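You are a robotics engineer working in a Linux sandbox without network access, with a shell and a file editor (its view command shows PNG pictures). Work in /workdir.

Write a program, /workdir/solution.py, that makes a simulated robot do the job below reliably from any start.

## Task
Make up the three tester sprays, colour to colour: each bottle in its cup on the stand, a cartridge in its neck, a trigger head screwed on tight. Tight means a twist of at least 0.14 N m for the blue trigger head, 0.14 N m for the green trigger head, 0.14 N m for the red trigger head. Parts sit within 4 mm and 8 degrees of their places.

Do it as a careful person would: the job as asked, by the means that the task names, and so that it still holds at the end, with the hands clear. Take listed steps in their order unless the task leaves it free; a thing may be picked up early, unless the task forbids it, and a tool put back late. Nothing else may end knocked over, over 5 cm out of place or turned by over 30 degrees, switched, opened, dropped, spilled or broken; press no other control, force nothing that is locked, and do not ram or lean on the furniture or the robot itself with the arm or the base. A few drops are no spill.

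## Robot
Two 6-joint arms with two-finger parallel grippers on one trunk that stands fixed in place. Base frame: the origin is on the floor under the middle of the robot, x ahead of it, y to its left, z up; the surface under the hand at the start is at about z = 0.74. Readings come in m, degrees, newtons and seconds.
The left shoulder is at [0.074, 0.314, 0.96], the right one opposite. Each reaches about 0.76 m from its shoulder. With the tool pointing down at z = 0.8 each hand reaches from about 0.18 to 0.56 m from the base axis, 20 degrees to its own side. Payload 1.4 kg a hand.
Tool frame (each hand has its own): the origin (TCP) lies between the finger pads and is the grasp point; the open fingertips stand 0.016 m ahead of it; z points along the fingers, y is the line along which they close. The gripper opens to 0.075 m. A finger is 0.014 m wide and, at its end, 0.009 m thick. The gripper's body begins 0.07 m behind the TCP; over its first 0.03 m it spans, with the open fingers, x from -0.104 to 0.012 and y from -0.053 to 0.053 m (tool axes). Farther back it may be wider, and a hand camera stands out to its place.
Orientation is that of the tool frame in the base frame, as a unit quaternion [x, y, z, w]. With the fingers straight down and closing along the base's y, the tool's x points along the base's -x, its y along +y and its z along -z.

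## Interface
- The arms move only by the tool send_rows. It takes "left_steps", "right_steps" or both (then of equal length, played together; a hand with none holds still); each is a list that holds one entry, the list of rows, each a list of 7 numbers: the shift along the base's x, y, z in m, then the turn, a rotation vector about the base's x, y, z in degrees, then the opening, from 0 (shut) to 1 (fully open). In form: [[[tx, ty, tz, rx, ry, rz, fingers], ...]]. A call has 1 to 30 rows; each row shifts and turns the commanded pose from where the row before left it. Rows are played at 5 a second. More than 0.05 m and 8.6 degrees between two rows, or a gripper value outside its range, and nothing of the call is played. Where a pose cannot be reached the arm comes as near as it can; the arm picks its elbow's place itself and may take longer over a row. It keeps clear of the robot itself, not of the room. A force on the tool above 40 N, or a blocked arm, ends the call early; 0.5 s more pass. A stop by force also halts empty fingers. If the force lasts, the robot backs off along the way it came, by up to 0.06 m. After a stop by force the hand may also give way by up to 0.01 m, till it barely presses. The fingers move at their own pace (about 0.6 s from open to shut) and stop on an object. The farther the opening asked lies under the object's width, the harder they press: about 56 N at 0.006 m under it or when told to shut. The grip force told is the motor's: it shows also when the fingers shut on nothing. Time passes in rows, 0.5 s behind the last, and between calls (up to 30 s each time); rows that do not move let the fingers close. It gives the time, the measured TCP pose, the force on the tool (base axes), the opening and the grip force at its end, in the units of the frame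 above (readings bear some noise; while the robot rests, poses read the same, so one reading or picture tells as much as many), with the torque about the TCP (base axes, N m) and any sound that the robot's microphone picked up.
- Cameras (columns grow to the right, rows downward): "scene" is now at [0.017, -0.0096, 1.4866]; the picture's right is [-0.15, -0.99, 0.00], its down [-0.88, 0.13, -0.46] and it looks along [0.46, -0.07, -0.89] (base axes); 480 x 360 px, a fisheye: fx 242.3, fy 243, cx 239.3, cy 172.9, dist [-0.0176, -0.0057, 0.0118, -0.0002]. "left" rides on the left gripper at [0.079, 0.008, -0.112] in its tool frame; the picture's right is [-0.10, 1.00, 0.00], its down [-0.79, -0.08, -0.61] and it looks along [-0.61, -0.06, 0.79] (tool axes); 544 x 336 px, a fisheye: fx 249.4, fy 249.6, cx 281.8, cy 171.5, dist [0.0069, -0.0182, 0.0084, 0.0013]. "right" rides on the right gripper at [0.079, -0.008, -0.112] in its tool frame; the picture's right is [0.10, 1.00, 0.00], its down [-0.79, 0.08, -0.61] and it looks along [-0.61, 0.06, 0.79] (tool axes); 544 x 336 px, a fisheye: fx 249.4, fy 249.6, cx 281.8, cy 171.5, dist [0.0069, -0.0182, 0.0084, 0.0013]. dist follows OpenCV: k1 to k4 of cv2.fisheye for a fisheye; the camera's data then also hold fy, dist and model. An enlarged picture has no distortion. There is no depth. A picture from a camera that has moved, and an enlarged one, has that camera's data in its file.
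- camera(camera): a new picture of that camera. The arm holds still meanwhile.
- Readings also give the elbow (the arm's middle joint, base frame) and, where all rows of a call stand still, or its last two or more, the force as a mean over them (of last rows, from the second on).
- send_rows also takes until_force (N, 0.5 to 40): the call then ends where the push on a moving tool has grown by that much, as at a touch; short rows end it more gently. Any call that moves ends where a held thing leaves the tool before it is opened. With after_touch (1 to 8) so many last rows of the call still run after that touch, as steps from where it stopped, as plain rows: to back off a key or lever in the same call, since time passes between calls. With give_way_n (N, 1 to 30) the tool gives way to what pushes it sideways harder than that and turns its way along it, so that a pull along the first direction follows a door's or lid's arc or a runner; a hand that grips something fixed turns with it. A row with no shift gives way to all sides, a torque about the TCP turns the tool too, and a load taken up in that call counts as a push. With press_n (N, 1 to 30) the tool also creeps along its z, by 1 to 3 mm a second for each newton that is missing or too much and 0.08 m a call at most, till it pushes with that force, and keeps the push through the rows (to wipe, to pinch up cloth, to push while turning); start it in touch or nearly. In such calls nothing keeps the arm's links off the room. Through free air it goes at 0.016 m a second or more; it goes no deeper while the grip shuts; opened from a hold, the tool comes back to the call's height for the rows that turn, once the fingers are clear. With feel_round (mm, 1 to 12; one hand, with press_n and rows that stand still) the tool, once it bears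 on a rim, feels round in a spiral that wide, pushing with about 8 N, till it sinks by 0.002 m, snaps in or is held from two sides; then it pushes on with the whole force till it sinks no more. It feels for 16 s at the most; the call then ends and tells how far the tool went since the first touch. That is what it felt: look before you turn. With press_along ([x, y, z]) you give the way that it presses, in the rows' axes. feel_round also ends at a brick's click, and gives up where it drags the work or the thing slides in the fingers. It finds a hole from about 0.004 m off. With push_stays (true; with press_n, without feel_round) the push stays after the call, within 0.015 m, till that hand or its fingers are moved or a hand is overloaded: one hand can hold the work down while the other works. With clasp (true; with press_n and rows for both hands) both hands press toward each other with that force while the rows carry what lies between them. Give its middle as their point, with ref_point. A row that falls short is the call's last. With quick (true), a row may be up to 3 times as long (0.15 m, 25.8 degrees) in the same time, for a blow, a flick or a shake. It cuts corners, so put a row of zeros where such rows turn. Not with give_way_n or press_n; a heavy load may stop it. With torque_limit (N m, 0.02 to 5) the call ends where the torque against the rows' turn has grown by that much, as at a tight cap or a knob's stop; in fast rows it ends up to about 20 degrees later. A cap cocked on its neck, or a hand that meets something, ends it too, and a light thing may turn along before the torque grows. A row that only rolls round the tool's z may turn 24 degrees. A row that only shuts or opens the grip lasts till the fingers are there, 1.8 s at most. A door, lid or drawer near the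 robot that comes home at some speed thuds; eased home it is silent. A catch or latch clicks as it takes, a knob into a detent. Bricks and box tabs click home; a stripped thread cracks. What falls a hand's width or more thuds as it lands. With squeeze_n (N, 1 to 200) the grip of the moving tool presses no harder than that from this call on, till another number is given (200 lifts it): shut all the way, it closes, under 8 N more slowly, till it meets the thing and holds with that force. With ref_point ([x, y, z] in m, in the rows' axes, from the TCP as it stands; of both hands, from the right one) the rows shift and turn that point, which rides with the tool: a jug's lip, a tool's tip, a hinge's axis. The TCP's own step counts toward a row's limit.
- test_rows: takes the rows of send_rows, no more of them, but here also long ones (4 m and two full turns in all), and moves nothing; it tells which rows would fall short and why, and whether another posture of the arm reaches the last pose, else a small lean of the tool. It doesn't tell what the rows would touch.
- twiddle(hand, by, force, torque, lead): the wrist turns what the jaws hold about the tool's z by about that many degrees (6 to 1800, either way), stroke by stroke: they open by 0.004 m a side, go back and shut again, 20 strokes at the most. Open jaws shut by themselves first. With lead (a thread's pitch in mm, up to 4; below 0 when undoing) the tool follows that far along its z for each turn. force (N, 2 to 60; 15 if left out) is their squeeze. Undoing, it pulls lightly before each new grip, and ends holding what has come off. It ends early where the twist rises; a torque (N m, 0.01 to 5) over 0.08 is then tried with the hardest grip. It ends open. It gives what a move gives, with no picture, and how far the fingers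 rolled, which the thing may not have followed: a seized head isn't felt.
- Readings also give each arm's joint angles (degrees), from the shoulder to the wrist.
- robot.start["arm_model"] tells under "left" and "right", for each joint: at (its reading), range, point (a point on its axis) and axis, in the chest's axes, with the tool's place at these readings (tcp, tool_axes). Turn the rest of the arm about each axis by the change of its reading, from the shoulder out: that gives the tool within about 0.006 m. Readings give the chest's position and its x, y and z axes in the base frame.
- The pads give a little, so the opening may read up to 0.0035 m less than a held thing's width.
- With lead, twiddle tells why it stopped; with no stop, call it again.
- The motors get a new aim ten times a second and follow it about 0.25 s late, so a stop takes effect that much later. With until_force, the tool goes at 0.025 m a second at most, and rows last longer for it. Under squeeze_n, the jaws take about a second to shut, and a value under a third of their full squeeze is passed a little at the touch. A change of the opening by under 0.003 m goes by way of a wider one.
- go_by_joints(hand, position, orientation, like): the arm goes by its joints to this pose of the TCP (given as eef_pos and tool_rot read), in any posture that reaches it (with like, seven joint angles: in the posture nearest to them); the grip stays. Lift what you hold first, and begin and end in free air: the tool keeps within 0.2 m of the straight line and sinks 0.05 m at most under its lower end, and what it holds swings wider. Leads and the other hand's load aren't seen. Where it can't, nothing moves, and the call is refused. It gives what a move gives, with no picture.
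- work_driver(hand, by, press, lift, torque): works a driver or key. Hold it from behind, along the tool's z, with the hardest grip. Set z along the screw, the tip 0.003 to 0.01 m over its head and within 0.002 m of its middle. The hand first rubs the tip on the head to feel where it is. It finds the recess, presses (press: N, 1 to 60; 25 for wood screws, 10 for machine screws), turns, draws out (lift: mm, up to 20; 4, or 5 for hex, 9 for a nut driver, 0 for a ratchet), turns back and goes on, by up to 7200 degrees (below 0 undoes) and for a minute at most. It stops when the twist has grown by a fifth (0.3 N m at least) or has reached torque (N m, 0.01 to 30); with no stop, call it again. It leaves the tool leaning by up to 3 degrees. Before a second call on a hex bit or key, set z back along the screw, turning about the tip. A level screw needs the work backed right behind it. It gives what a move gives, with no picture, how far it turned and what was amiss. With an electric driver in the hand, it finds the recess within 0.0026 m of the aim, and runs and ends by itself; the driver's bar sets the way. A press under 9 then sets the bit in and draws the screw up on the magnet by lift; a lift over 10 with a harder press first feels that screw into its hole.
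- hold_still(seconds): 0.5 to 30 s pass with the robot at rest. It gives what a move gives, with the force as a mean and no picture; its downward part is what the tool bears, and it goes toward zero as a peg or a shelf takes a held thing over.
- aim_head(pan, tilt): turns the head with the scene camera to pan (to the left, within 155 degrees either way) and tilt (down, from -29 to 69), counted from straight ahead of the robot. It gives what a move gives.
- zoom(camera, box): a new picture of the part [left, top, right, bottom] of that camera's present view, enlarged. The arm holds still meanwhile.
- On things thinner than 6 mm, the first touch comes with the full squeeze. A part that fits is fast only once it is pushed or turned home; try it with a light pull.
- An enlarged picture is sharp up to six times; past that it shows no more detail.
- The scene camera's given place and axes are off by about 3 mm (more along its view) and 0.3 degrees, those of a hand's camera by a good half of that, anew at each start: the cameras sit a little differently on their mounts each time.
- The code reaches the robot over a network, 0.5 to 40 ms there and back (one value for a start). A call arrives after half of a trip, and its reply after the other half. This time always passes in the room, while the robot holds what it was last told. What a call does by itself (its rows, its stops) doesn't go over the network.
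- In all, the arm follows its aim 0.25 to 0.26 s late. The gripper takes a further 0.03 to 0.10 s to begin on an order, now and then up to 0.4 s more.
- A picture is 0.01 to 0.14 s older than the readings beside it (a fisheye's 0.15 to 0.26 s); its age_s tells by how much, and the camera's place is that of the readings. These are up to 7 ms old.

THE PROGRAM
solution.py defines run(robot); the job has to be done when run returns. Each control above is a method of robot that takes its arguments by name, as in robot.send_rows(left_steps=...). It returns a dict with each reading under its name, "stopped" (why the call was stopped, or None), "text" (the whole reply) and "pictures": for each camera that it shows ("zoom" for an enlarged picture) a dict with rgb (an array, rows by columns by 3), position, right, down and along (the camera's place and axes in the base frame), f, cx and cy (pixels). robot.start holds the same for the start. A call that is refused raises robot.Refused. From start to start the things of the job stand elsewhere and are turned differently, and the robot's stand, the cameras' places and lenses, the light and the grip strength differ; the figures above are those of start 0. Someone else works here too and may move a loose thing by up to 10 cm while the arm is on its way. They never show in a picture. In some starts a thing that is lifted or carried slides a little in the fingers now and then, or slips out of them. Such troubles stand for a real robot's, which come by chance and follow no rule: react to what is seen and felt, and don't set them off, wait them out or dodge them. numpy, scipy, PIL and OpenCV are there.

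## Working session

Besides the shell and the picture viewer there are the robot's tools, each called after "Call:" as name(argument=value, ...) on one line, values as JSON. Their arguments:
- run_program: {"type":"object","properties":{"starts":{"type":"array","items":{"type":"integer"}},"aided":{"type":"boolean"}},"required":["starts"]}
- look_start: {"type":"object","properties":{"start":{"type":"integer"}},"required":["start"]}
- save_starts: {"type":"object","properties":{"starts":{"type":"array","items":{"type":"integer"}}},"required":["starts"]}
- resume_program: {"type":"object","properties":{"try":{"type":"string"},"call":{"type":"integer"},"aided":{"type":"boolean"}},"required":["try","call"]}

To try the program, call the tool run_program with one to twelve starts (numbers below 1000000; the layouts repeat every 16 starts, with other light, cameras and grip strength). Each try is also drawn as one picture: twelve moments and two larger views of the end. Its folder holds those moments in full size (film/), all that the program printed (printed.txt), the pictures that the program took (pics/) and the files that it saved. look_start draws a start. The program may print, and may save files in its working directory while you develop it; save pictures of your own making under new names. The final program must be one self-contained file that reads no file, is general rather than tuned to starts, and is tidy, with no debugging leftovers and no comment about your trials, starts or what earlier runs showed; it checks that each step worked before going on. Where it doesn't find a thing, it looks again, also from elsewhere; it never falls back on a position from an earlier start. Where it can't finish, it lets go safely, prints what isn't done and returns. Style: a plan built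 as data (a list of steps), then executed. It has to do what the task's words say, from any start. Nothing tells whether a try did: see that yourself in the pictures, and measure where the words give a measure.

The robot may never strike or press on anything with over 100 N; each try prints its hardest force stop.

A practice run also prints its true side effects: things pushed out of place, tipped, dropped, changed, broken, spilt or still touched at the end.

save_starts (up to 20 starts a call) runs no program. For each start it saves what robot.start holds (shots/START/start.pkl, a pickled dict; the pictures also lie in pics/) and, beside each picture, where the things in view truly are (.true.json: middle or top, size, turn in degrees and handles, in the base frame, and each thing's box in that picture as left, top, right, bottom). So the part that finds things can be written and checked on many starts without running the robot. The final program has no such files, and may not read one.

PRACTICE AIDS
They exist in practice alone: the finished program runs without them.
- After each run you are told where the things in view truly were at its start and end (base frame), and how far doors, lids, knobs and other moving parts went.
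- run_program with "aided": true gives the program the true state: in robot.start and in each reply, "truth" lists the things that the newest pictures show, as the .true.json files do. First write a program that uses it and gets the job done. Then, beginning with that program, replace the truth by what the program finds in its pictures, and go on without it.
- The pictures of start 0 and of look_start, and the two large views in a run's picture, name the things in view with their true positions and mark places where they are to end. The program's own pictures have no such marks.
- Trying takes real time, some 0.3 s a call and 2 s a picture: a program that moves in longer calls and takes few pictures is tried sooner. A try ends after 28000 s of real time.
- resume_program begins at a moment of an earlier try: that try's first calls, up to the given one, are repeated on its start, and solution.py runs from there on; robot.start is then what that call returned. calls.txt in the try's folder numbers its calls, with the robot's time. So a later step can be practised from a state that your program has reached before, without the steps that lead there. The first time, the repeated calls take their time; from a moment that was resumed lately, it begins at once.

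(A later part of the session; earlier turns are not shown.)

```bash
cd /workdir/src; cat e_arm.py f_cell.py
```

```text
# ---------------------------------------------------------------- the arms

JOINT_LAG = np.array([[-0.4, -1.8, -1.45, -1.35, -1.05, -0.9], [0.43, 1.45, 0.85, 1.3, 1.2, 1.0]])
LAG_PER_LOAD = np.array([0, 0.07, 0, 0, 0, 0])
JOINT_PLAY = np.array([0.3, 0.15, 0.15, 0.25, 0.3, 0.3])
JOINTS = np.arange(6)
FULL_GAP = 75.0


class Chain:
    """One arm's six joints on the chest, from the robot's own description. Angles are rows of six, in degrees."""

    def __init__(self, model):
        self.moving = [k for k, (low, high) in enumerate(model['range']) if high > low]
        self.at, self.limits = np.array(model['at'])[self.moving], np.array(model['range'])[self.moving].T
        self.points, self.axes = np.array(model['point'])[self.moving], unit(np.array(model['axis'])[self.moving])
        self.tool = Pose(Rotation.from_matrix(np.array(model['tool_axes']).T).as_matrix(), model['tcp'])

    def forward(self, angles):
        """For each row of angles: the tool's axes and position, and a point and the axis of each joint."""
        turns = rot((self.axes * ((angles - self.at) * DEG)[..., None]).reshape(-1, 3)).reshape(-1, 6, 3, 3)
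        R, p = np.tile(np.eye(3), (len(turns), 1, 1)), np.zeros((len(turns), 3))
        points, axes = np.zeros((2, len(turns), 6, 3))
        for k in JOINTS:
            points[:, k], axes[:, k] = R @ self.points[k] + p, R @ self.axes[k]
            R = R @ turns[:, k]
            p = points[:, k] - R @ self.points[k]
        return R @ self.tool.R, R @ self.tool.p + p, points, axes

    def pose(self, angles):
        R, p, _, _ = self.forward(angles)
        return Pose(R[0], p[0])

    def jacobian(self, angles):
        R, p, points, axes = self.forward(angles)
        return R, p, np.concatenate([np.cross(axes, p[:, None] - points), axes], 2).transpose(0, 2, 1) * DEG

    def sag(self, angles):
        """The torque of the arm's own weight at each joint, in N m."""
        R, p, points, axes = self.forward(angles)
        centres = [points[:, 1:3].mean(1), points[:, 2:4].mean(1), points[:, 4], p + R @ mm(-40, 0, -100)]
        torque = np.zeros((len(p), 6))
        for centre, mass, last in zip(centres, (1.4, 1.0, 0.8, 0.7), (2, 3, 4, 6)):
            torque[:, :last] += np.sum(np.cross(centre[:, None] - points, -9.81 * mass * UP) * axes, 2)[:, :last]
        return torque.reshape(np.shape(angles))

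    def inverse(self, goals, seed=None):
        """Joint angles for each tool pose, and whether they reach it."""
        goal_R, goal_p = np.array([goal.R for goal in goals]), np.array([goal.p for goal in goals])
        angles = np.tile([0.0, 15, 95, 35, 90, 0] if seed is None else seed, (len(goals), 1))
        weight = np.array([1, 1, 1, 0.15, 0.15, 0.15])
        for _ in range(40):
            R, p, jacobian = self.jacobian(angles)
            miss = np.c_[goal_p - p, rotvec(goal_R @ R.transpose(0, 2, 1))] * weight
            if np.abs(miss).max() < 1e-6:
                break
            jacobian = jacobian * weight[:, None]
            across = jacobian.transpose(0, 2, 1)
            step = np.linalg.solve(across @ jacobian + 1e-9 * np.eye(6), across @ miss[..., None])[..., 0]
            angles = angles + step / np.maximum(1, np.abs(step).max(1, keepdims=True) / 15)
            angles = np.clip(angles, self.limits[0] - [0, 0, 0, 30, 0, 30], self.limits[1] + [0, 0, 0, 30, 0, 30])
        return angles, np.abs(miss).max(1) < 1e-4

    def room(self, angles):
        """How many degrees the joints are from their limits and the elbow from being straight or folded."""
        low, high = self.limits.copy()
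        low[1], low[2], high[2], low[4], high[4] = -42, 22, 165, 12, 168
        return np.minimum(angles - low, high - angles).min(-1)


class Arm(Body):
    """An arm as a Body: its pose is where the tool truly is.

    The true joint angles differ from the read ones by an offset, by sagging and by passing play;
    the read ones trail the commanded ones by the lag of friction.
    """

    def __init__(self, robot, side, belief):
        self.robot, self.side, self.belief = robot, side, belief
        self.chain = Chain(robot.start['arm_model'][side])
        self.chest = Pose(p=np.round(robot.start['chest position'], 3))
        foot = belief.add(Body(side + ' foot', local=self.chest), spread(12, 0.3))
        super().__init__(side, anchor=foot)
        belief.add(self, np.r_[np.full(6, 2.5), [0.01, 0.15, 0.15, 0.6, 0.6, 0.6], JOINT_PLAY])
        self.errors = np.zeros((3, 6))
        self.start_from(robot.start)
        self.way, self.lag, self.opening = np.ones(6), JOINT_LAG.copy(), self.gap
        picture = robot.start['pictures'][side]
        self.mount = (self.chest @ self.chain.tool).inv() @ camera_pose(picture)
        self.eye = belief.add(Body(side, local=self.mount, anchor=self), spread(1.5, 0.2))
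        self.shoulder, self.held, self.other = self.chest.apply(self.chain.points[0]), None, None

    def twist(self):
        _, p, jacobian = self.chain.jacobian(self.true_angles(self.angles))
        foot = self.anchor.pose
        twist = lever(-foot.apply(p[0])) @ block_diag(foot.R, foot.R) @ jacobian[0]
        return np.c_[twist, twist * self.chain.sag(self.angles), twist]

    @property
    def state(self):
        return self.errors

    @state.setter
    def state(self, errors):
        self.errors = errors
        self.local = self.chain.pose(self.true_angles(self.angles))

    def nudge(self, step):
        self.state = self.errors + step.reshape(3, 6)

    def true_angles(self, angles):
        return angles + self.errors[0] + self.errors[1] * self.chain.sag(angles) + self.errors[2]

    def read_angles(self, poses):
        """The angles to be read when the tool is truly at each pose, and the room that they leave."""
        to_foot = self.anchor.pose.inv()
        true, reached = self.chain.inverse([to_foot @ pose for pose in poses])
        angles = 2 * true - self.true_angles(true)
        angles += true - self.true_angles(angles)
        return angles, np.where(reached, self.chain.room(angles), -90.0)

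    @property
    def aimed(self):
        """Where the tool was last sent."""
        return self.anchor.pose @ self.chain.pose(self.true_angles(self.aim))

    @property
    def lead(self):
        """How far each joint has to be commanded ahead to go on in its present way."""
        return self.lag[(self.way > 0) * 1, JOINTS] * (1 + LAG_PER_LOAD * (self.chain.sag(self.aim) - 8))

    def take_reading(self, reply):
        self.reply = reply  # DEV
        self.twist_felt = reply[self.side + '_ft_torque'][2]
        angles = np.array(reply[self.side + '_joint angles'])[self.chain.moving]
        _, p, jacobian = self.chain.jacobian(angles)
        miss = reply[self.side + '_eef_pos'] - self.chest.p - p[0]
        self.angles = angles + np.linalg.lstsq(jacobian[0, :3], miss, rcond=None)[0]
        self.gap = reply[self.side + '_finger_gap'] / MM
        self.solids, self.state = hand_shape(self.gap), self.errors

    def start_from(self, reply):
        """At the start and after a stop of either arm, the commanded pose is the measured one."""
        self.take_reading(reply)
        self.aim = self.sent = self.turning = self.angles
        self.trim, self.run = np.zeros((2, 6))

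    def take_picture_reading(self, picture):
        tool = self.chest.inv() @ camera_pose(picture) @ self.mount.inv()
        self.angles = self.chain.inverse([tool], self.angles)[0][0]
        self.state = self.errors

    def rows_for(self, path):
        """Rows that lead the joints through these angles, each commanded ahead by its lag."""
        rows = []
        for angles in path:
            onward = (angles - self.turning) * self.way > -0.12
            self.way = np.where(onward, self.way, -self.way)
            self.turning = self.way * np.maximum(self.turning * self.way, angles * self.way)
            self.run = onward * self.run + np.abs(angles - self.aim)
            self.trim = onward * self.trim * np.exp(-np.abs(angles - self.aim) / 15)
            self.aim = angles
            command = np.clip(angles + self.lead + self.trim, *(self.chain.limits + [[0.3], [-0.3]]))
            poses = [self.chain.pose(self.sent)]
            poses += poses[0].line_to(self.chain.pose(command), 48, 8.2)
            rows += [b.minus(a) / np.repeat([1, DEG], 3) for a, b in zip(poses, poses[1:])]
            self.sent = command
        return rows

    def send(self, rows, **limits):
        """Plays the rows and a rest. Tells whether one of the `limits` ended them; any other stop is Trouble."""
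        rows = [[*map(float, row), float(np.clip(self.opening / FULL_GAP, 0, 1))] for row in [*rows, np.zeros(6)]]
        for first in range(0, len(rows), 30):
            reply = self.robot.send_rows(**{self.side + '_steps': [rows[first:first + 30]]}, **limits)
            self.take_reading(reply)
            if reply['stopped']:
                self.start_from(reply)
                self.other.start_from(reply)
                if limits and 'torque' in reply['stopped']:
                    return True
                raise Trouble(f"the {self.side} arm {reply['stopped']}")
        return False

    def plan(self, poses):
        keep = np.exp(-np.abs(self.read_angles(poses[-1:])[0][0] - self.aim) / 25)
        self.belief.fade(self.slots[12:], keep, JOINT_PLAY)
        self.state = self.errors * [np.ones(6), np.ones(6), keep]
        path, room = self.read_angles(poses)
        if room.min() < min(0, self.chain.room(self.aim) - 1):
            raise Trouble(f'the {self.side} arm cannot reach {poses[room.argmin()].p.round(3)}')
        return path

    def follow(self, poses, free=True, **limits):
        """Goes through these poses. A `free` move meets nothing, and so tells the lags of the joints."""
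        before = self.angles
        ended = self.send(self.rows_for(self.plan(poses)), **limits)
        sliding = free & (self.run > 1.5) & ((self.angles - before) * self.way > 0.5)
        self.lag[(self.way > 0) * 1, JOINTS] += 0.15 * sliding * np.clip(self.sent - self.angles - self.lead, -0.5, 0.5)
        return ended

    def line(self, *goals, stride=30, free=True):
        """Goes straight through these poses."""
        starts = (self.aimed,) + goals
        self.follow([pose for a, b in zip(starts, goals) for pose in a.line_to(b, stride)], free)

    def home_in(self, goal, point, within):
        """Comes down to rest at `goal`, exact to `within` mm at a point that rides with the tool.

        A run-up takes up each joint's friction and play; from then on the joints only creep onward.
        """
        *path, angles = self.plan(self.aimed.line_to(goal, 20))
        change = self.read_angles([goal.raised(-10)])[0][0] - angles
        way = np.where(np.abs(change) > 0.3, np.sign(change), self.way)
        if path or np.any(way != self.way) or ((self.angles - angles) * way).max() > 0.6:
            run_up = change + way * np.maximum(1.0 - np.abs(change), 0)
            self.send(self.rows_for(path + [angles - run_up * share for share in (1, 1, 0.6, 0.3, 0.1)]))
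        self.creep(goal, goal.inv().apply(point), within)

    def creep(self, goal, point, within):
        """Nears `goal` by small steps in which no joint turns back; `point` is in the tool's frame."""
        scale = spread((0.25, 0.25, 0.8), 0.5)
        for _ in range(4):
            miss = lever(self.pose.R @ point) @ goal.minus(self.pose)
            note('     creep', miss / spread(1, 1))  # DEV
            effect = lever(self.pose.apply(point)) @ self.twist()[:, :6] * self.way
            step = nnls(np.r_[effect / scale[:, None], np.eye(6)], np.r_[miss / scale, np.zeros(6)])[0]
            size, gain = np.linalg.norm(np.array([miss, effect @ step]) * [1, 1, 0.3, 0.015, 0.015, 0.015], axis=1) / MM
            if size < within or gain < within / 3:
                break
            self.accept()
            self.send(self.rows_for([self.angles + 0.9 * step * self.way]))
        self.accept()

    def accept(self):
        """Takes the present rest as the aim, so that the next step starts from it."""
        self.trim = np.clip(self.sent - self.angles - self.lead, -1.5, 1.5)
        self.aim = self.turning = self.angles

    def grip(self, opening):
        """Moves the fingers to this gap in mm and tells the gap that they reach."""
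        self.opening = opening
        self.send([])
        return self.gap

    def clearance(self, poses, obstacles, opening=None, balls=None):
        """For each tool pose, how far the hand (or these balls in its frame) keeps from the obstacles, in mm."""
        balls = hand_balls(self.opening if opening is None else opening) if balls is None else balls
        centres = np.array([pose.apply(balls[:, :3]) for pose in poses])
        distance = centres[..., 2] - COUNTER
        for body in obstacles:
            local = body.pose.inv().apply(centres)
            for solid in body.solids:
                distance = np.minimum(distance, solid.distance(local))
        return (distance - balls[:, 3]).min(1) / MM


# ---------------------------------------------------------------- the workplace

FIXTURES = ('stand', 'board', 'rack')
LOOSENESS = {  # how far a part may lie off its place on a fixture
    'cup': spread(0.05, 0.02),
    'bottle': spread((0.7, 0.7, 0.1), (0.3, 0.3, 1.5)),
    'cartridge': spread((0.7, 0.7, 0.1), (1, 1, 0.01)),
    'head': spread((0.7, 0.7, 0.1), (0.7, 0.7, 6)),
}
CLOSE_MATCH = 0.75
GOOD_MATCH = 0.55
FAIR_MATCH = 0.36


class Part(Body):
    """A cup, bottle, cartridge or trigger head. A head also has the degrees it was turned on, and whether it came tight."""

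    def __init__(self, kind, colour):
        super().__init__(f'{colour} {kind}', part_shape(kind, colour))
        self.kind, self.colour, self.screwed, self.tight = kind, colour, 0.0, False


class Workplace:
    """The arms, the cameras and the things of the job, as far as they are known."""

    def __init__(self, robot):
        self.robot, self.belief = robot, Belief()
        self.arms = {side: Arm(robot, side, self.belief) for side in ('left', 'right')}
        self.arms['left'].other, self.arms['right'].other = self.arms['right'], self.arms['left']
        self.overhead = self.belief.add(Body('scene'), np.zeros(6))
        self.fixtures = {name: self.belief.add(Body(name, fixture_shape(name)), np.zeros(6)) for name in FIXTURES}
        self.parts = {(kind, colour): self.belief.add(Part(kind, colour), np.zeros(6))
                      for kind in SLOTS for colour in COLOURS}
        self.found, self.lenses = [], {}

    @property
    def things(self):
        """The things whose place is known."""
        roots = self.found + list(self.arms.values())
        return [body for body in [*self.fixtures.values(), *self.parts.values()] if any(map(body.rides_on, roots))]

    def riders(self, anchor):
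        return [body for body in self.things if body.rides_on(anchor)]

    def shoot(self, eye, around=None, radius=None):
        """A whole picture from a camera, or an enlarged one of what lies within `radius` mm of a point."""
        if around is None:
            picture = self.robot.camera(camera=eye.name)['pictures'][eye.name]
            view = self.lenses[eye.name] = View(picture, eye)
        else:
            lens = self.lenses[eye.name]
            half = np.clip(lens.f[0] * radius * MM / np.linalg.norm(around - eye.pose.p), 36, 150)
            centre = np.clip(lens.project(around), half, lens.size - half)
            frame = [int(round(edge)) for edge in (*(centre - half), *(centre + half))]
            picture = self.robot.zoom(camera=eye.name, box=frame)['pictures']['zoom']
            view = View(picture, eye, lens.white)
        if eye is not self.overhead:
            eye.anchor.take_picture_reading(picture)
        return view

    def look(self, views, unsure=(), bodies=None):
        """Fits all things to these views. The `unsure` ones, and what rides on them, are searched for."""
        scene = self.things + list(self.arms.values())
        moving = list(unsure) + list(self.arms.values())
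        steady = [body for body in self.things if not any(map(body.rides_on, moving))]
        searches = [([view], steady) for view in views if steady] + [(views, self.riders(body)) for body in unsure]
        for arm in self.arms.values():
            self.belief.fade(arm.slots[12:], np.full(6, 0.98), JOINT_PLAY)
        traces = fit(self.belief, views, bodies or self.things, scene, searches)
        note_look(self, views, traces)  # DEV
        return traces

    def confirm(self, views, wanted, unsure=()):
        """Looks, and keeps what was learned only if each wanted thing is seen about where it was believed.

        Unless they match at once, the wanted things are also searched for as if they had slid.
        """
        before, best = self.belief.save(), None
        for slid in (False, True):
            self.belief.restore(before)
            for body in wanted if slid else ():
                self.loosen(body, 1.0)
            traces = self.look(views, wanted if slid else unsure)
            matches = [agreement(traces, *self.riders(body)) for body in wanted]
            note('confirm', slid, [(body.name, int(100 * match)) for body, match in zip(wanted, matches)])  # DEV
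            if best is None or sum(matches) > sum(best[0]) + 0.1:
                best = matches, self.belief.save()
                note('SLID') if slid else 0  # DEV
            if min(matches) > CLOSE_MATCH:
                break
        self.belief.restore(best[1] if min(best[0]) > FAIR_MATCH else before)
        if min(best[0]) <= FAIR_MATCH:
            raise Trouble(f'the {wanted[np.argmin(best[0])].name} is not seen where it should be')

    def loosen(self, body, share):
        """A thing may have slid: in the fingers, in its holder or over the counter."""
        if isinstance(body.anchor, Arm):
            self.belief.loosen(body, share * spread((4, 0.2, 4), (0.5, 7, 0.5)), np.zeros(3))
        elif body.anchor:
            self.belief.loosen(body, share * spread(2, (2, 2, 10 if body.kind == 'head' else 1)))
        else:
            self.belief.loosen(body, share * spread((8, 8, 0), (0, 0, 3)))

    def turn_head(self, pan, tilt):
        self.robot.aim_head(pan=pan, tilt=tilt)
        picture = self.robot.camera(camera='scene')['pictures']['scene']
        self.belief.put(self.overhead, None, camera_pose(picture), spread(3, 0.35))
        self.lenses['scene'] = View(picture, self.overhead)
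        return self.lenses['scene']

    def stock(self, fixture, view):
        """Puts parts on a fixture's places, in the order of colours that the picture shows."""
        for kind, (name, slots) in SLOTS.items():
            if name == fixture.name:
                places = [Pose(p=mm(*slot)) for slot in slots]

                def likeness(place, colour):
                    solids = self.parts[kind, colour].solids[:2]
                    points = np.concatenate([(solid.corners + solid.centre) / 2 for solid in solids])
                    return view.likeness((fixture.pose @ place).apply(points)[None], solids[0].colour).mean()

                order = max(itertools.permutations(COLOURS), key=lambda order: sum(map(likeness, places, order)))
                for place, colour in zip(places, order):
                    self.belief.put(self.parts[kind, colour], fixture, place, LOOSENESS[kind])

    def locate(self, fixture, view):
        """Looks all over the counter for a fixture, and tells whether it was found."""
        fresh = fixture not in self.found
        before, best, close = self.belief.save(), (0.0, None), None
        self.found += [fixture] * fresh
        for guess in find_fixture(view, fixture.name):
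            self.belief.restore(before)
            self.belief.put(fixture, None, guess, spread((8, 8, 0.1), (0.02, 0.02, 3)))
            if fresh:
                self.stock(fixture, view)
            if close is None or np.linalg.norm(guess.p - close[0]) > 40 * MM:
                close = guess.p, self.shoot(self.overhead, guess.p + mm(z=50), 190)
            traces = self.look([close[1], view], [fixture], self.riders(fixture))
            match = min(agreement(traces, fixture), agreement(traces, *self.riders(fixture)[1:] or [fixture]))
            if match > best[0]:
                best = match, self.belief.save()
            if match > 0.75:
                break
        self.belief.restore(best[1] if best[0] > GOOD_MATCH else before)
        if fresh and best[0] <= GOOD_MATCH:
            self.found.remove(fixture)
        return best[0] > GOOD_MATCH
```

```bash
cd /workdir/src; cat g_job.py
```

```text
# ---------------------------------------------------------------- moving about

def station(arm, x, y, heading, tilt):
    """A pose in free air, given for the left arm and mirrored for the right."""
    side = 1 if arm.side == 'left' else -1
    return Pose(tool_axes(side * heading, tilt), [x, side * y, COUNTER + 0.29])


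def aside(arm):
    return station(arm, 0.25, 0.46, 15, 25)


def watch_post(arm, thing):
    """Where an idle hand looks at a thing through its open fingers."""
    post = station(arm, 0.30, 0.29, 0, 0)
    return Pose(tool_axes(bearing(thing.pose.p - post.p), 40), post.p)


def grasp(part_pose, low, heading, tilt):
    """The tool pose with the fingertips on an upright part's axis and their lowest corner `low` mm up."""
    axes = tool_axes(heading, tilt)
    return Pose(axes, part_pose.apply(mm(z=low - (axes @ [7, 0, 5])[2])) - axes @ mm(z=11))


def tipped(arm, pose, degrees):
    """The fingers lean this much more away from the shoulder, which lets the arm reach farther."""
    return pose.moved(np.r_[0, 0, 0, unit(np.cross(pose.p - arm.shoulder, UP)) * degrees * DEG])


def risen(arm, pose, rise):
    return tipped(arm, pose.raised(rise), 6)


def top_of(bodies):
    return max(body.pose.apply(solid.corners)[:, 2].max() for body in bodies for solid in body.solids)


def ease(arm, options, obstacles, opening):
    """For each list of poses, how freely the arm takes them: its least room in degrees or clearance in mm."""
    poses = [pose for option in options for pose in option]
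    room = np.minimum(arm.read_angles(poses)[1], arm.clearance(poses, obstacles, opening))
    return room.reshape(len(options), -1).min(1)


def detours(arm, start, goal):
    """Ways from one pose to another, as lists of the poses between: straight, over the top, then ever wider ones."""
    yield []
    top = max(start.p[2], goal.p[2])
    for height in (top, top + 0.03):
        yield [Pose(pose.R, [*pose.p[:2], height]) for pose in (start, goal)]
    random, way = np.random.default_rng(0), [start] + start.line_to(goal, 10, 3)
    for width in np.linspace(0.4, 1.3, 120):
        route = []
        for share in (random.uniform(0, 0.35), random.uniform(0.65, 1)):
            pose = way[round(share * (len(way) - 1))].moved(width * random.uniform(mm(-110, -50, 0), mm(20, 50, 110)))
            route.append(pose.turned(random.uniform(0, 0.6) * (bearing(pose.p - arm.shoulder) - pose.heading), pose.p))
        yield route


def travel(cell, arm, goal):
    """Goes to `goal` by a short way that keeps the hand, and what it holds, clear of other things."""
    obstacles = [body for body in cell.things if not body.rides_on(arm)] + [arm.other]
    start, balls, best = arm.aimed, hand_balls(arm.opening), (-np.inf, None)
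    if arm.held:
        corners = np.concatenate([solid.corners[::5] for solid in arm.held.solids])
        balls = np.r_[balls, np.c_[arm.held.local.apply(corners), np.zeros(len(corners))]]
    for tried, route in enumerate(detours(arm, start, goal)):
        poses = [start] + [pose for a, b in zip([start] + route, route + [goal]) for pose in a.line_to(b, 14)]
        room = arm.read_angles(poses)[1]
        margin = 5 * (room.min() - min(3, room[0], room[-1]))
        if margin > best[0]:
            clearance = arm.clearance(poses, obstacles, balls=balls)
            from_ends = [np.linalg.norm([pose.p - end.p for pose in poses], axis=1) / MM for end in (start, goal)]
            wanted = np.minimum(np.minimum(clearance[0] + from_ends[0] / 5, clearance[-1] + from_ends[1] / 5), 18)
            best = max(best, (min(margin, (clearance - wanted).min()), route), key=lambda option: option[0])
        if best[0] > -1 - tried / 30:
            break
    note('route', tried, round(best[0])) if tried > 2 else 0  # DEV
    if best[0] < -10:
        raise Trouble(f'the {arm.side} arm finds no free way to {goal.p.round(3)}')
    arm.line(*best[1], goal)


def stand_by(cell, arm, thing):
    """Puts an idle hand where it watches a thing."""
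    post, arm.opening = watch_post(arm, thing), FULL_GAP
    if np.abs(post.minus(arm.aimed) / spread(10, 6)).max() > 1:
        travel(cell, arm, post)


def close_up(cell, eye, *points):
    """An enlarged picture that takes in these points."""
    low, high = np.min(points, 0), np.max(points, 0)
    return cell.shoot(eye, (low + high) / 2, np.linalg.norm(high - low) / MM / 2 + 35)


def survey(cell):
    """Clears the view, finds stand, board and rack, and lets each hand's camera see them."""
    for arm in cell.arms.values():
        start = arm.pose
        up = Pose(start.R, [*start.p[:2], max(start.p[2], min(start.p[2] + 0.04, aside(arm).p[2]))])
        arm.line(up, Pose(aside(arm).R, [min(start.p[0], 0.45), start.p[1], aside(arm).p[2]]), aside(arm))
    view = cell.turn_head(0, 56)
    for fixture in cell.fixtures.values():
        if not cell.locate(fixture, view):
            raise Trouble(f'the {fixture.name} is not to be seen')
        note(fixture.name, fixture.pose.p / MM, fixture.pose.yaw, vs_truth(fixture))  # DEV
    for arm in cell.arms.values():
        for pose in (station(arm, 0.30, 0.33, 0, 15), watch_post(arm, cell.fixtures['stand'])):
            arm.line(pose)
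            predicted = arm.pose  # DEV
            cell.look([cell.shoot(arm.eye)])
            note('moved by', arm.pose.minus(predicted) / spread(1, 1))  # DEV


# ---------------------------------------------------------------- carrying parts

# In mm. low, width, opening: where the fingertips hold the part, its width there and the gap to take it with.
# lift: the way out of its store. tip: its lower end. seat: its height on the holder. depth: how far it sinks
# there from the first touch. slack: how exactly it has to be lined up. rise: the hand's way off it.
Kind = namedtuple('Kind', 'low width opening lift tip holder seat depth slack rise')
KINDS = {
    'bottle': Kind(118.5, 25.3, 52, 45, 0, 'cup', 0, CUP_RIM, 1.6, 45),
    'cartridge': Kind(43.0, 23.2, 50, 40, 0, 'bottle', BOTTLE_TOP - FLANGE, FLANGE, 0.9, 45),
    'head': Kind(5.0, 34.7, 52, 112, -TUBE, 'bottle', THREAD_TOP, 119, 1.5, 78),
}
HOVER = 7.0


def holder_of(cell, part):
    return cell.parts[KINDS[part.kind].holder, part.colour]


def seat_of(cell, part):
    return holder_of(cell, part).pose @ Pose(p=mm(z=KINDS[part.kind].seat))


def safe_height(cell, part):
    """How far (mm) over its seat a part clears everything on the stand."""
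    over_seat = (top_of(cell.riders(cell.fixtures['stand'])) - seat_of(cell, part).p[2]) / MM
    return over_seat - KINDS[part.kind].tip + 16


def lifted(arm, part, heading, tilt, height):
    """The tool `height` mm over its hold on a part. Over a head it swings toward the arm, for more reach."""
    swing = np.clip(bearing(part.pose.p - arm.shoulder) - heading, -18, 18) * (part.kind == 'head')
    kind = KINDS[part.kind]
    return grasp(part.pose, kind.low, heading + swing * height / kind.lift, tilt).raised(height)


def choose_grip(cell, arm, part):
    """The tilt, and the headings for taking and for placing, that leave the arm the most room."""
    kind, seat = KINDS[part.kind], seat_of(cell, part)
    others = [body for body in cell.things if body not in (part, part.anchor)]
    taking = placing = np.arange(-100.0, 101, 10)
    best_take, best_place = bearing(part.pose.p - arm.shoulder), bearing(seat.p - arm.shoulder)
    if part.kind == 'bottle':
        placing = taking + wrap(seat.yaw - part.pose.yaw, 180)
    if part.kind == 'head':
        taking, best_place = wrap(part.pose.yaw + np.array([-9, 0, 9, 171, 180, 189])), best_place + 50
    best = None
    for tilt in range(25, 61, 5):
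        takes = [[lifted(arm, part, heading, tilt, kind.lift * share) for share in (0, 0.4, 1)] for heading in taking]
        places = [[grasp(seat.raised(z), kind.low, heading, tilt) for z in (0, safe_height(cell, part))]
                  for heading in placing]
        take = np.minimum(ease(arm, takes, others, kind.opening), 18) - 0.03 * np.abs(taking - best_take)
        place = ease(arm, places, [body for body in others if not body.rides_on(holder_of(cell, part))], kind.opening)
        place = np.minimum(place, 18) - 0.03 * np.abs(placing - best_place)
        pairs = np.minimum.outer(take, place) + 0.1 * np.add.outer(take, place) - 0.08 * tilt
        if part.kind == 'bottle':
            pairs[~np.eye(len(taking), dtype=bool)] = -np.inf
        i, j = np.unravel_index(pairs.argmax(), pairs.shape)
        if best is None or pairs[i, j] > best[0]:
            best = pairs[i, j], tilt, taking[i], placing[j]
    note('grip', part.name, np.array(best))  # DEV
    return best[1:]


def close_on(arm, part, goal, width):
    """Shuts the fingers on a part, if they have come down around it."""
    note('at grip', arm.pose.minus(goal) / spread(1, 1))  # DEV
    if arm.pose.p[2] - goal.p[2] > 9 * MM:
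        raise Trouble(f'the fingers do not get down around the {part.name}')
    gap = arm.grip(0)
    note('gap', round(gap, 1), arm.pose.minus(goal) / spread(1, 1), arm.reply[arm.side + '_grasp_force'], vs_truth(part))  # DEV
    if abs(gap - width) > 3.5:
        raise Trouble(f'the {part.name} is not in the fingers')


def take(cell, arm, part, heading, tilt):
    kind, store = KINDS[part.kind], part.anchor
    above = (top_of([part]) - part.pose.p[2]) / MM + 18 - kind.low
    arm.opening = kind.opening
    for _ in range(3):
        over = lifted(arm, part, heading, tilt, above)
        if np.linalg.norm(over.p - arm.aimed.p) < 7 * MM:
            break
        travel(cell, arm, over)
        predicted = arm.pose.inv() @ part.pose  # DEV
        cell.confirm([cell.shoot(arm.eye)], [store, part])
        note('part moved by', (arm.pose.inv() @ part.pose).minus(predicted) / spread(1, 1), vs_truth(part))  # DEV
    arm.line(lifted(arm, part, heading, tilt, above - 4), lifted(arm, part, heading, tilt, 9), stride=12)
    predicted = arm.pose.inv() @ part.pose  # DEV
    cell.confirm([cell.shoot(arm.eye)], [part])
    note('part moved by', (arm.pose.inv() @ part.pose).minus(predicted) / spread(1, 1), vs_truth(part))  # DEV
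    goal, out = (lifted(arm, part, heading, tilt, height) for height in (0, kind.lift))
    arm.line(goal.raised(1), stride=5)
    arm.creep(goal, np.zeros(3), 1.5)
    close_on(arm, part, goal, kind.width)
    local = arm.pose.inv() @ part.pose
    local = Pose(rot([np.arcsin(local.R[1, 2]) * np.sign(local.R[2, 2]), 0, 0]) @ local.R, local.p * [1, 0, 1])
    cell.belief.put(part, arm, local, spread((1.5, 0.4, 1.5), (1, 2, 1)), np.zeros(3))
    cell.loosen(store, 0.2)
    arm.held = part
    arm.line(out, stride=14, free=False)


def watch_held(cell, arm):
    """Sees how the held part lies in the fingers and over its holder, with the cameras of both hands."""
    part, holder = arm.held, holder_of(cell, arm.held)
    predicted = part.local  # DEV
    cell.loosen(part, 0.07)
    views = [cell.shoot(arm.eye), close_up(cell, arm.other.eye, arm.pose.p, holder.pose.p + mm(z=KINDS[part.kind].seat / 2))]
    cell.confirm(views, [cell.fixtures['stand'], part], [part])
    note('slid', part.local.minus(predicted) / spread(1, 1), 'gap %.1f' % arm.gap, vs_truth(part))  # DEV


def line_up(cell, arm, heading):
    """Brings the held part upright and exactly over its seat."""
    part, kind = arm.held, KINDS[arm.held.kind]
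    yaw, tip = part.pose.yaw + heading - arm.pose.heading, mm(z=kind.tip)

    def over_seat(height):
        seat = seat_of(cell, part)
        return upright(seat.p, yaw + wrap(seat.yaw - yaw, 180) * (part.kind == 'bottle')).raised(height)

    stand_by(cell, arm.other, holder_of(cell, part))
    travel(cell, arm, over_seat(safe_height(cell, part)) @ part.local.inv())
    watch_held(cell, arm)
    for _ in range(4):
        goal = over_seat(kind.depth + HOVER)
        arm.home_in(goal @ part.local.inv(), goal.apply(tip), 0.7 * kind.slack)
        watch_held(cell, arm)
        miss = part.pose.apply(tip) - over_seat(kind.depth + HOVER).apply(tip)
        doubt = cell.belief.doubt(part, holder_of(cell, part), part.pose.apply(tip))[1]  # DEV
        note('miss', miss / MM, 'lean %.1f' % part.pose.lean, 'sd', np.sqrt(np.diag(doubt))[:3] / MM)  # DEV
        if np.linalg.norm(miss[:2]) < kind.slack * MM and part.pose.lean < 1.5:
            break


def sink(cell, arm, height):
    """Lowers the held part to `height` mm over its seat, and tells whether it got there."""
    part = arm.held
    goal = arm.aimed.raised(height - ((arm.aimed @ part.local).p - seat_of(cell, part).p)[2] / MM)
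    arm.line(goal, stride=8, free=False)
    note('sink', height, arm.pose.minus(goal) / spread(1, 1), arm.reply[arm.side + '_force'], vs_truth(part))  # DEV
    return arm.pose.p[2] - goal.p[2] < 7 * MM


def let_go(arm, opening, rise):
    arm.grip(opening)
    arm.held = None
    arm.line(risen(arm, arm.aimed, rise), stride=14)


def inspect(cell, arm, part):
    """Looks at a part on the stand with the cameras of both hands."""
    holder = holder_of(cell, part)
    top = [*part.pose.p[:2], top_of([part])]
    views = [cell.shoot(arm.eye), close_up(cell, arm.other.eye, top, holder.pose.p + mm(z=KINDS[part.kind].seat / 2))]
    cell.confirm(views, [part], [part])
    note('seen', part.local.p / MM, 'lean %.1f' % part.local.lean, 'yaw %.1f' % part.local.yaw, vs_truth(part))  # DEV


def is_seated(cell, part):
    off = part.local.p / MM - [0, 0, KINDS[part.kind].seat - part.screwed * THREAD_PITCH / 360]
    return part.anchor is holder_of(cell, part) and np.abs(off).max() < 3 and part.local.lean < 4


def transfer(cell, part):
    """Takes a part from where it stands and sets it into its holder."""
    arm, kind, holder = cell.arms['right' if part.kind == 'head' else 'left'], KINDS[part.kind], holder_of(cell, part)
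    tilt, taking, placing = choose_grip(cell, arm, part)
    stand_by(cell, arm.other, holder)
    take(cell, arm, part, taking, tilt)
    for _ in range(3):
        line_up(cell, arm, placing)
        if sink(cell, arm, kind.depth - 13) and sink(cell, arm, -1.5):
            break
        arm.line(arm.aimed.raised(kind.depth + 15 - ((arm.aimed @ part.local).p - seat_of(cell, part).p)[2] / MM), stride=10)
    else:
        raise Trouble(f'the {part.name} does not go into the {holder.name}')
    cell.belief.put(part, holder, upright(mm(z=kind.seat), part.pose.yaw - holder.pose.yaw), spread((0.7, 0.7, 3), (1, 1, 2)))
    if part.kind == 'head':
        stroke(cell, arm, part, stroke_length(cell, arm, part, arm.aimed, kind.rise))
    let_go(arm, kind.opening, kind.rise)
    inspect(cell, arm, part)


# ---------------------------------------------------------------- screwing

BODY_GRIP = 47.0
BODY_WIDTH = 23.0
BODY_OPENING = 50.0
BODY_RISE = 34.0
TIGHT_TWIST = 0.3  # beyond the joints' friction: the 0.14 N m that are asked for, and a margin


def stroke_length(cell, arm, head, start, rise):
    """How many degrees the hand can turn clockwise about a head from this pose, and still rise off it."""
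    others = [body for body in cell.things if not body.rides_on(holder_of(cell, head))]
    turns = [start.turned(-angle, head.pose.p) for angle in range(0, 190, 5)]
    free = ease(arm, [[pose, risen(arm, pose, rise)] for pose in turns], others, BODY_OPENING) > 2.5
    return 5.0 * max(np.r_[free, False].argmin() - 1, 0)


def stroke(cell, arm, head, length):
    """Turns the gripped head clockwise by that many degrees, or till it is tight; slowly where it may come tight."""
    start, first = arm.aimed, arm.pose.heading
    quick = np.clip(THREAD_TURN - 50 - head.screwed, 0, length)
    angles = np.r_[np.arange(7, quick, 7), np.arange(quick + 2.5, length, 2.5), length]
    poses = [start.turned(-angle, head.pose.p).raised(-1.5 - angle * THREAD_PITCH / 360) for angle in angles]
    head.tight = arm.follow(poses, free=False, torque_limit=TIGHT_TWIST)
    turned = first - arm.pose.heading
    head.screwed += turned
    head.local = head.local.turned(-turned, head.local.p).raised(-turned * THREAD_PITCH / 360)
    note('turned %.0f of %.0f, all %.0f' % (turned, length, head.screwed), head.tight, arm.pose.minus(arm.aimed)[:3] / MM, arm.reply[arm.side + '_force'], arm.twist_felt)  # DEV
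    cell.belief.loosen(head, spread((0.2, 0.2, 0.8), (0.3, 0.3, 4)))
    cell.belief.loosen(head.anchor, spread((0.5, 0.5, 0.05), (0.4, 0.4, 3)))


def body_grasp(arm, head, heading, tilt, lean):
    """The fingers on the flanks of a head, facing along it as near to `heading` as that allows."""
    flush = heading + wrap(head.pose.yaw - heading, 180)
    return tipped(arm, grasp(upright(head.pose.p), BODY_GRIP, flush, tilt), lean)


def choose_stroke(cell, head, last):
    """The arm, and the heading, tilt and lean of its grip, for the longest stroke."""
    best = (-np.inf,)
    for arm, tilt, lean in itertools.product(cell.arms.values(), range(8, 60, 10), (0, 4)):
        start = body_grasp(arm, head, bearing(head.pose.p - arm.shoulder) + 30, tilt, lean)
        length = stroke_length(cell, arm, head, start, BODY_RISE)
        worth = min(length, max(THREAD_TURN + 50 - head.screwed, 50)) * (1 - 0.15 * lean) * (1 + 0.15 * (arm is last))
        if length > 0 and worth - 0.05 * abs(tilt - 25) > best[0]:
            best = worth - 0.05 * abs(tilt - 25), arm, start.heading, tilt, lean
    if len(best) == 1:
        raise Trouble(f'neither hand can turn the {head.name}')
    return best[1:]


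def is_tight(cell, head):
    return is_seated(cell, head) and head.tight and head.screwed > THREAD_TURN - 40


def tighten(cell, head):
    """Screws a head down stroke by stroke, with whichever hand can turn it the farthest."""
    arm = cell.arms['right']
    for _ in range(14):
        arm, *grip = choose_stroke(cell, head, arm)
        note('stroke', arm.side, np.round(grip), 'done', round(head.screwed))  # DEV
        stand_by(cell, arm.other, head)
        arm.opening = BODY_OPENING
        travel(cell, arm, risen(arm, body_grasp(arm, head, *grip), BODY_RISE))
        cell.confirm([cell.shoot(arm.eye)], [cell.fixtures['stand'], head], [head])
        note('head', head.local.p / MM, 'yaw %.1f' % head.local.yaw, vs_truth(head))  # DEV
        goal = body_grasp(arm, head, *grip)
        arm.line(risen(arm, goal, BODY_RISE - 6), goal.raised(1), stride=12)
        close_on(arm, head, goal, BODY_WIDTH)
        stroke(cell, arm, head, stroke_length(cell, arm, head, arm.aimed, BODY_RISE))
        let_go(arm, BODY_OPENING, BODY_RISE)
        if is_tight(cell, head):
            break
    inspect(cell, arm, head)
```

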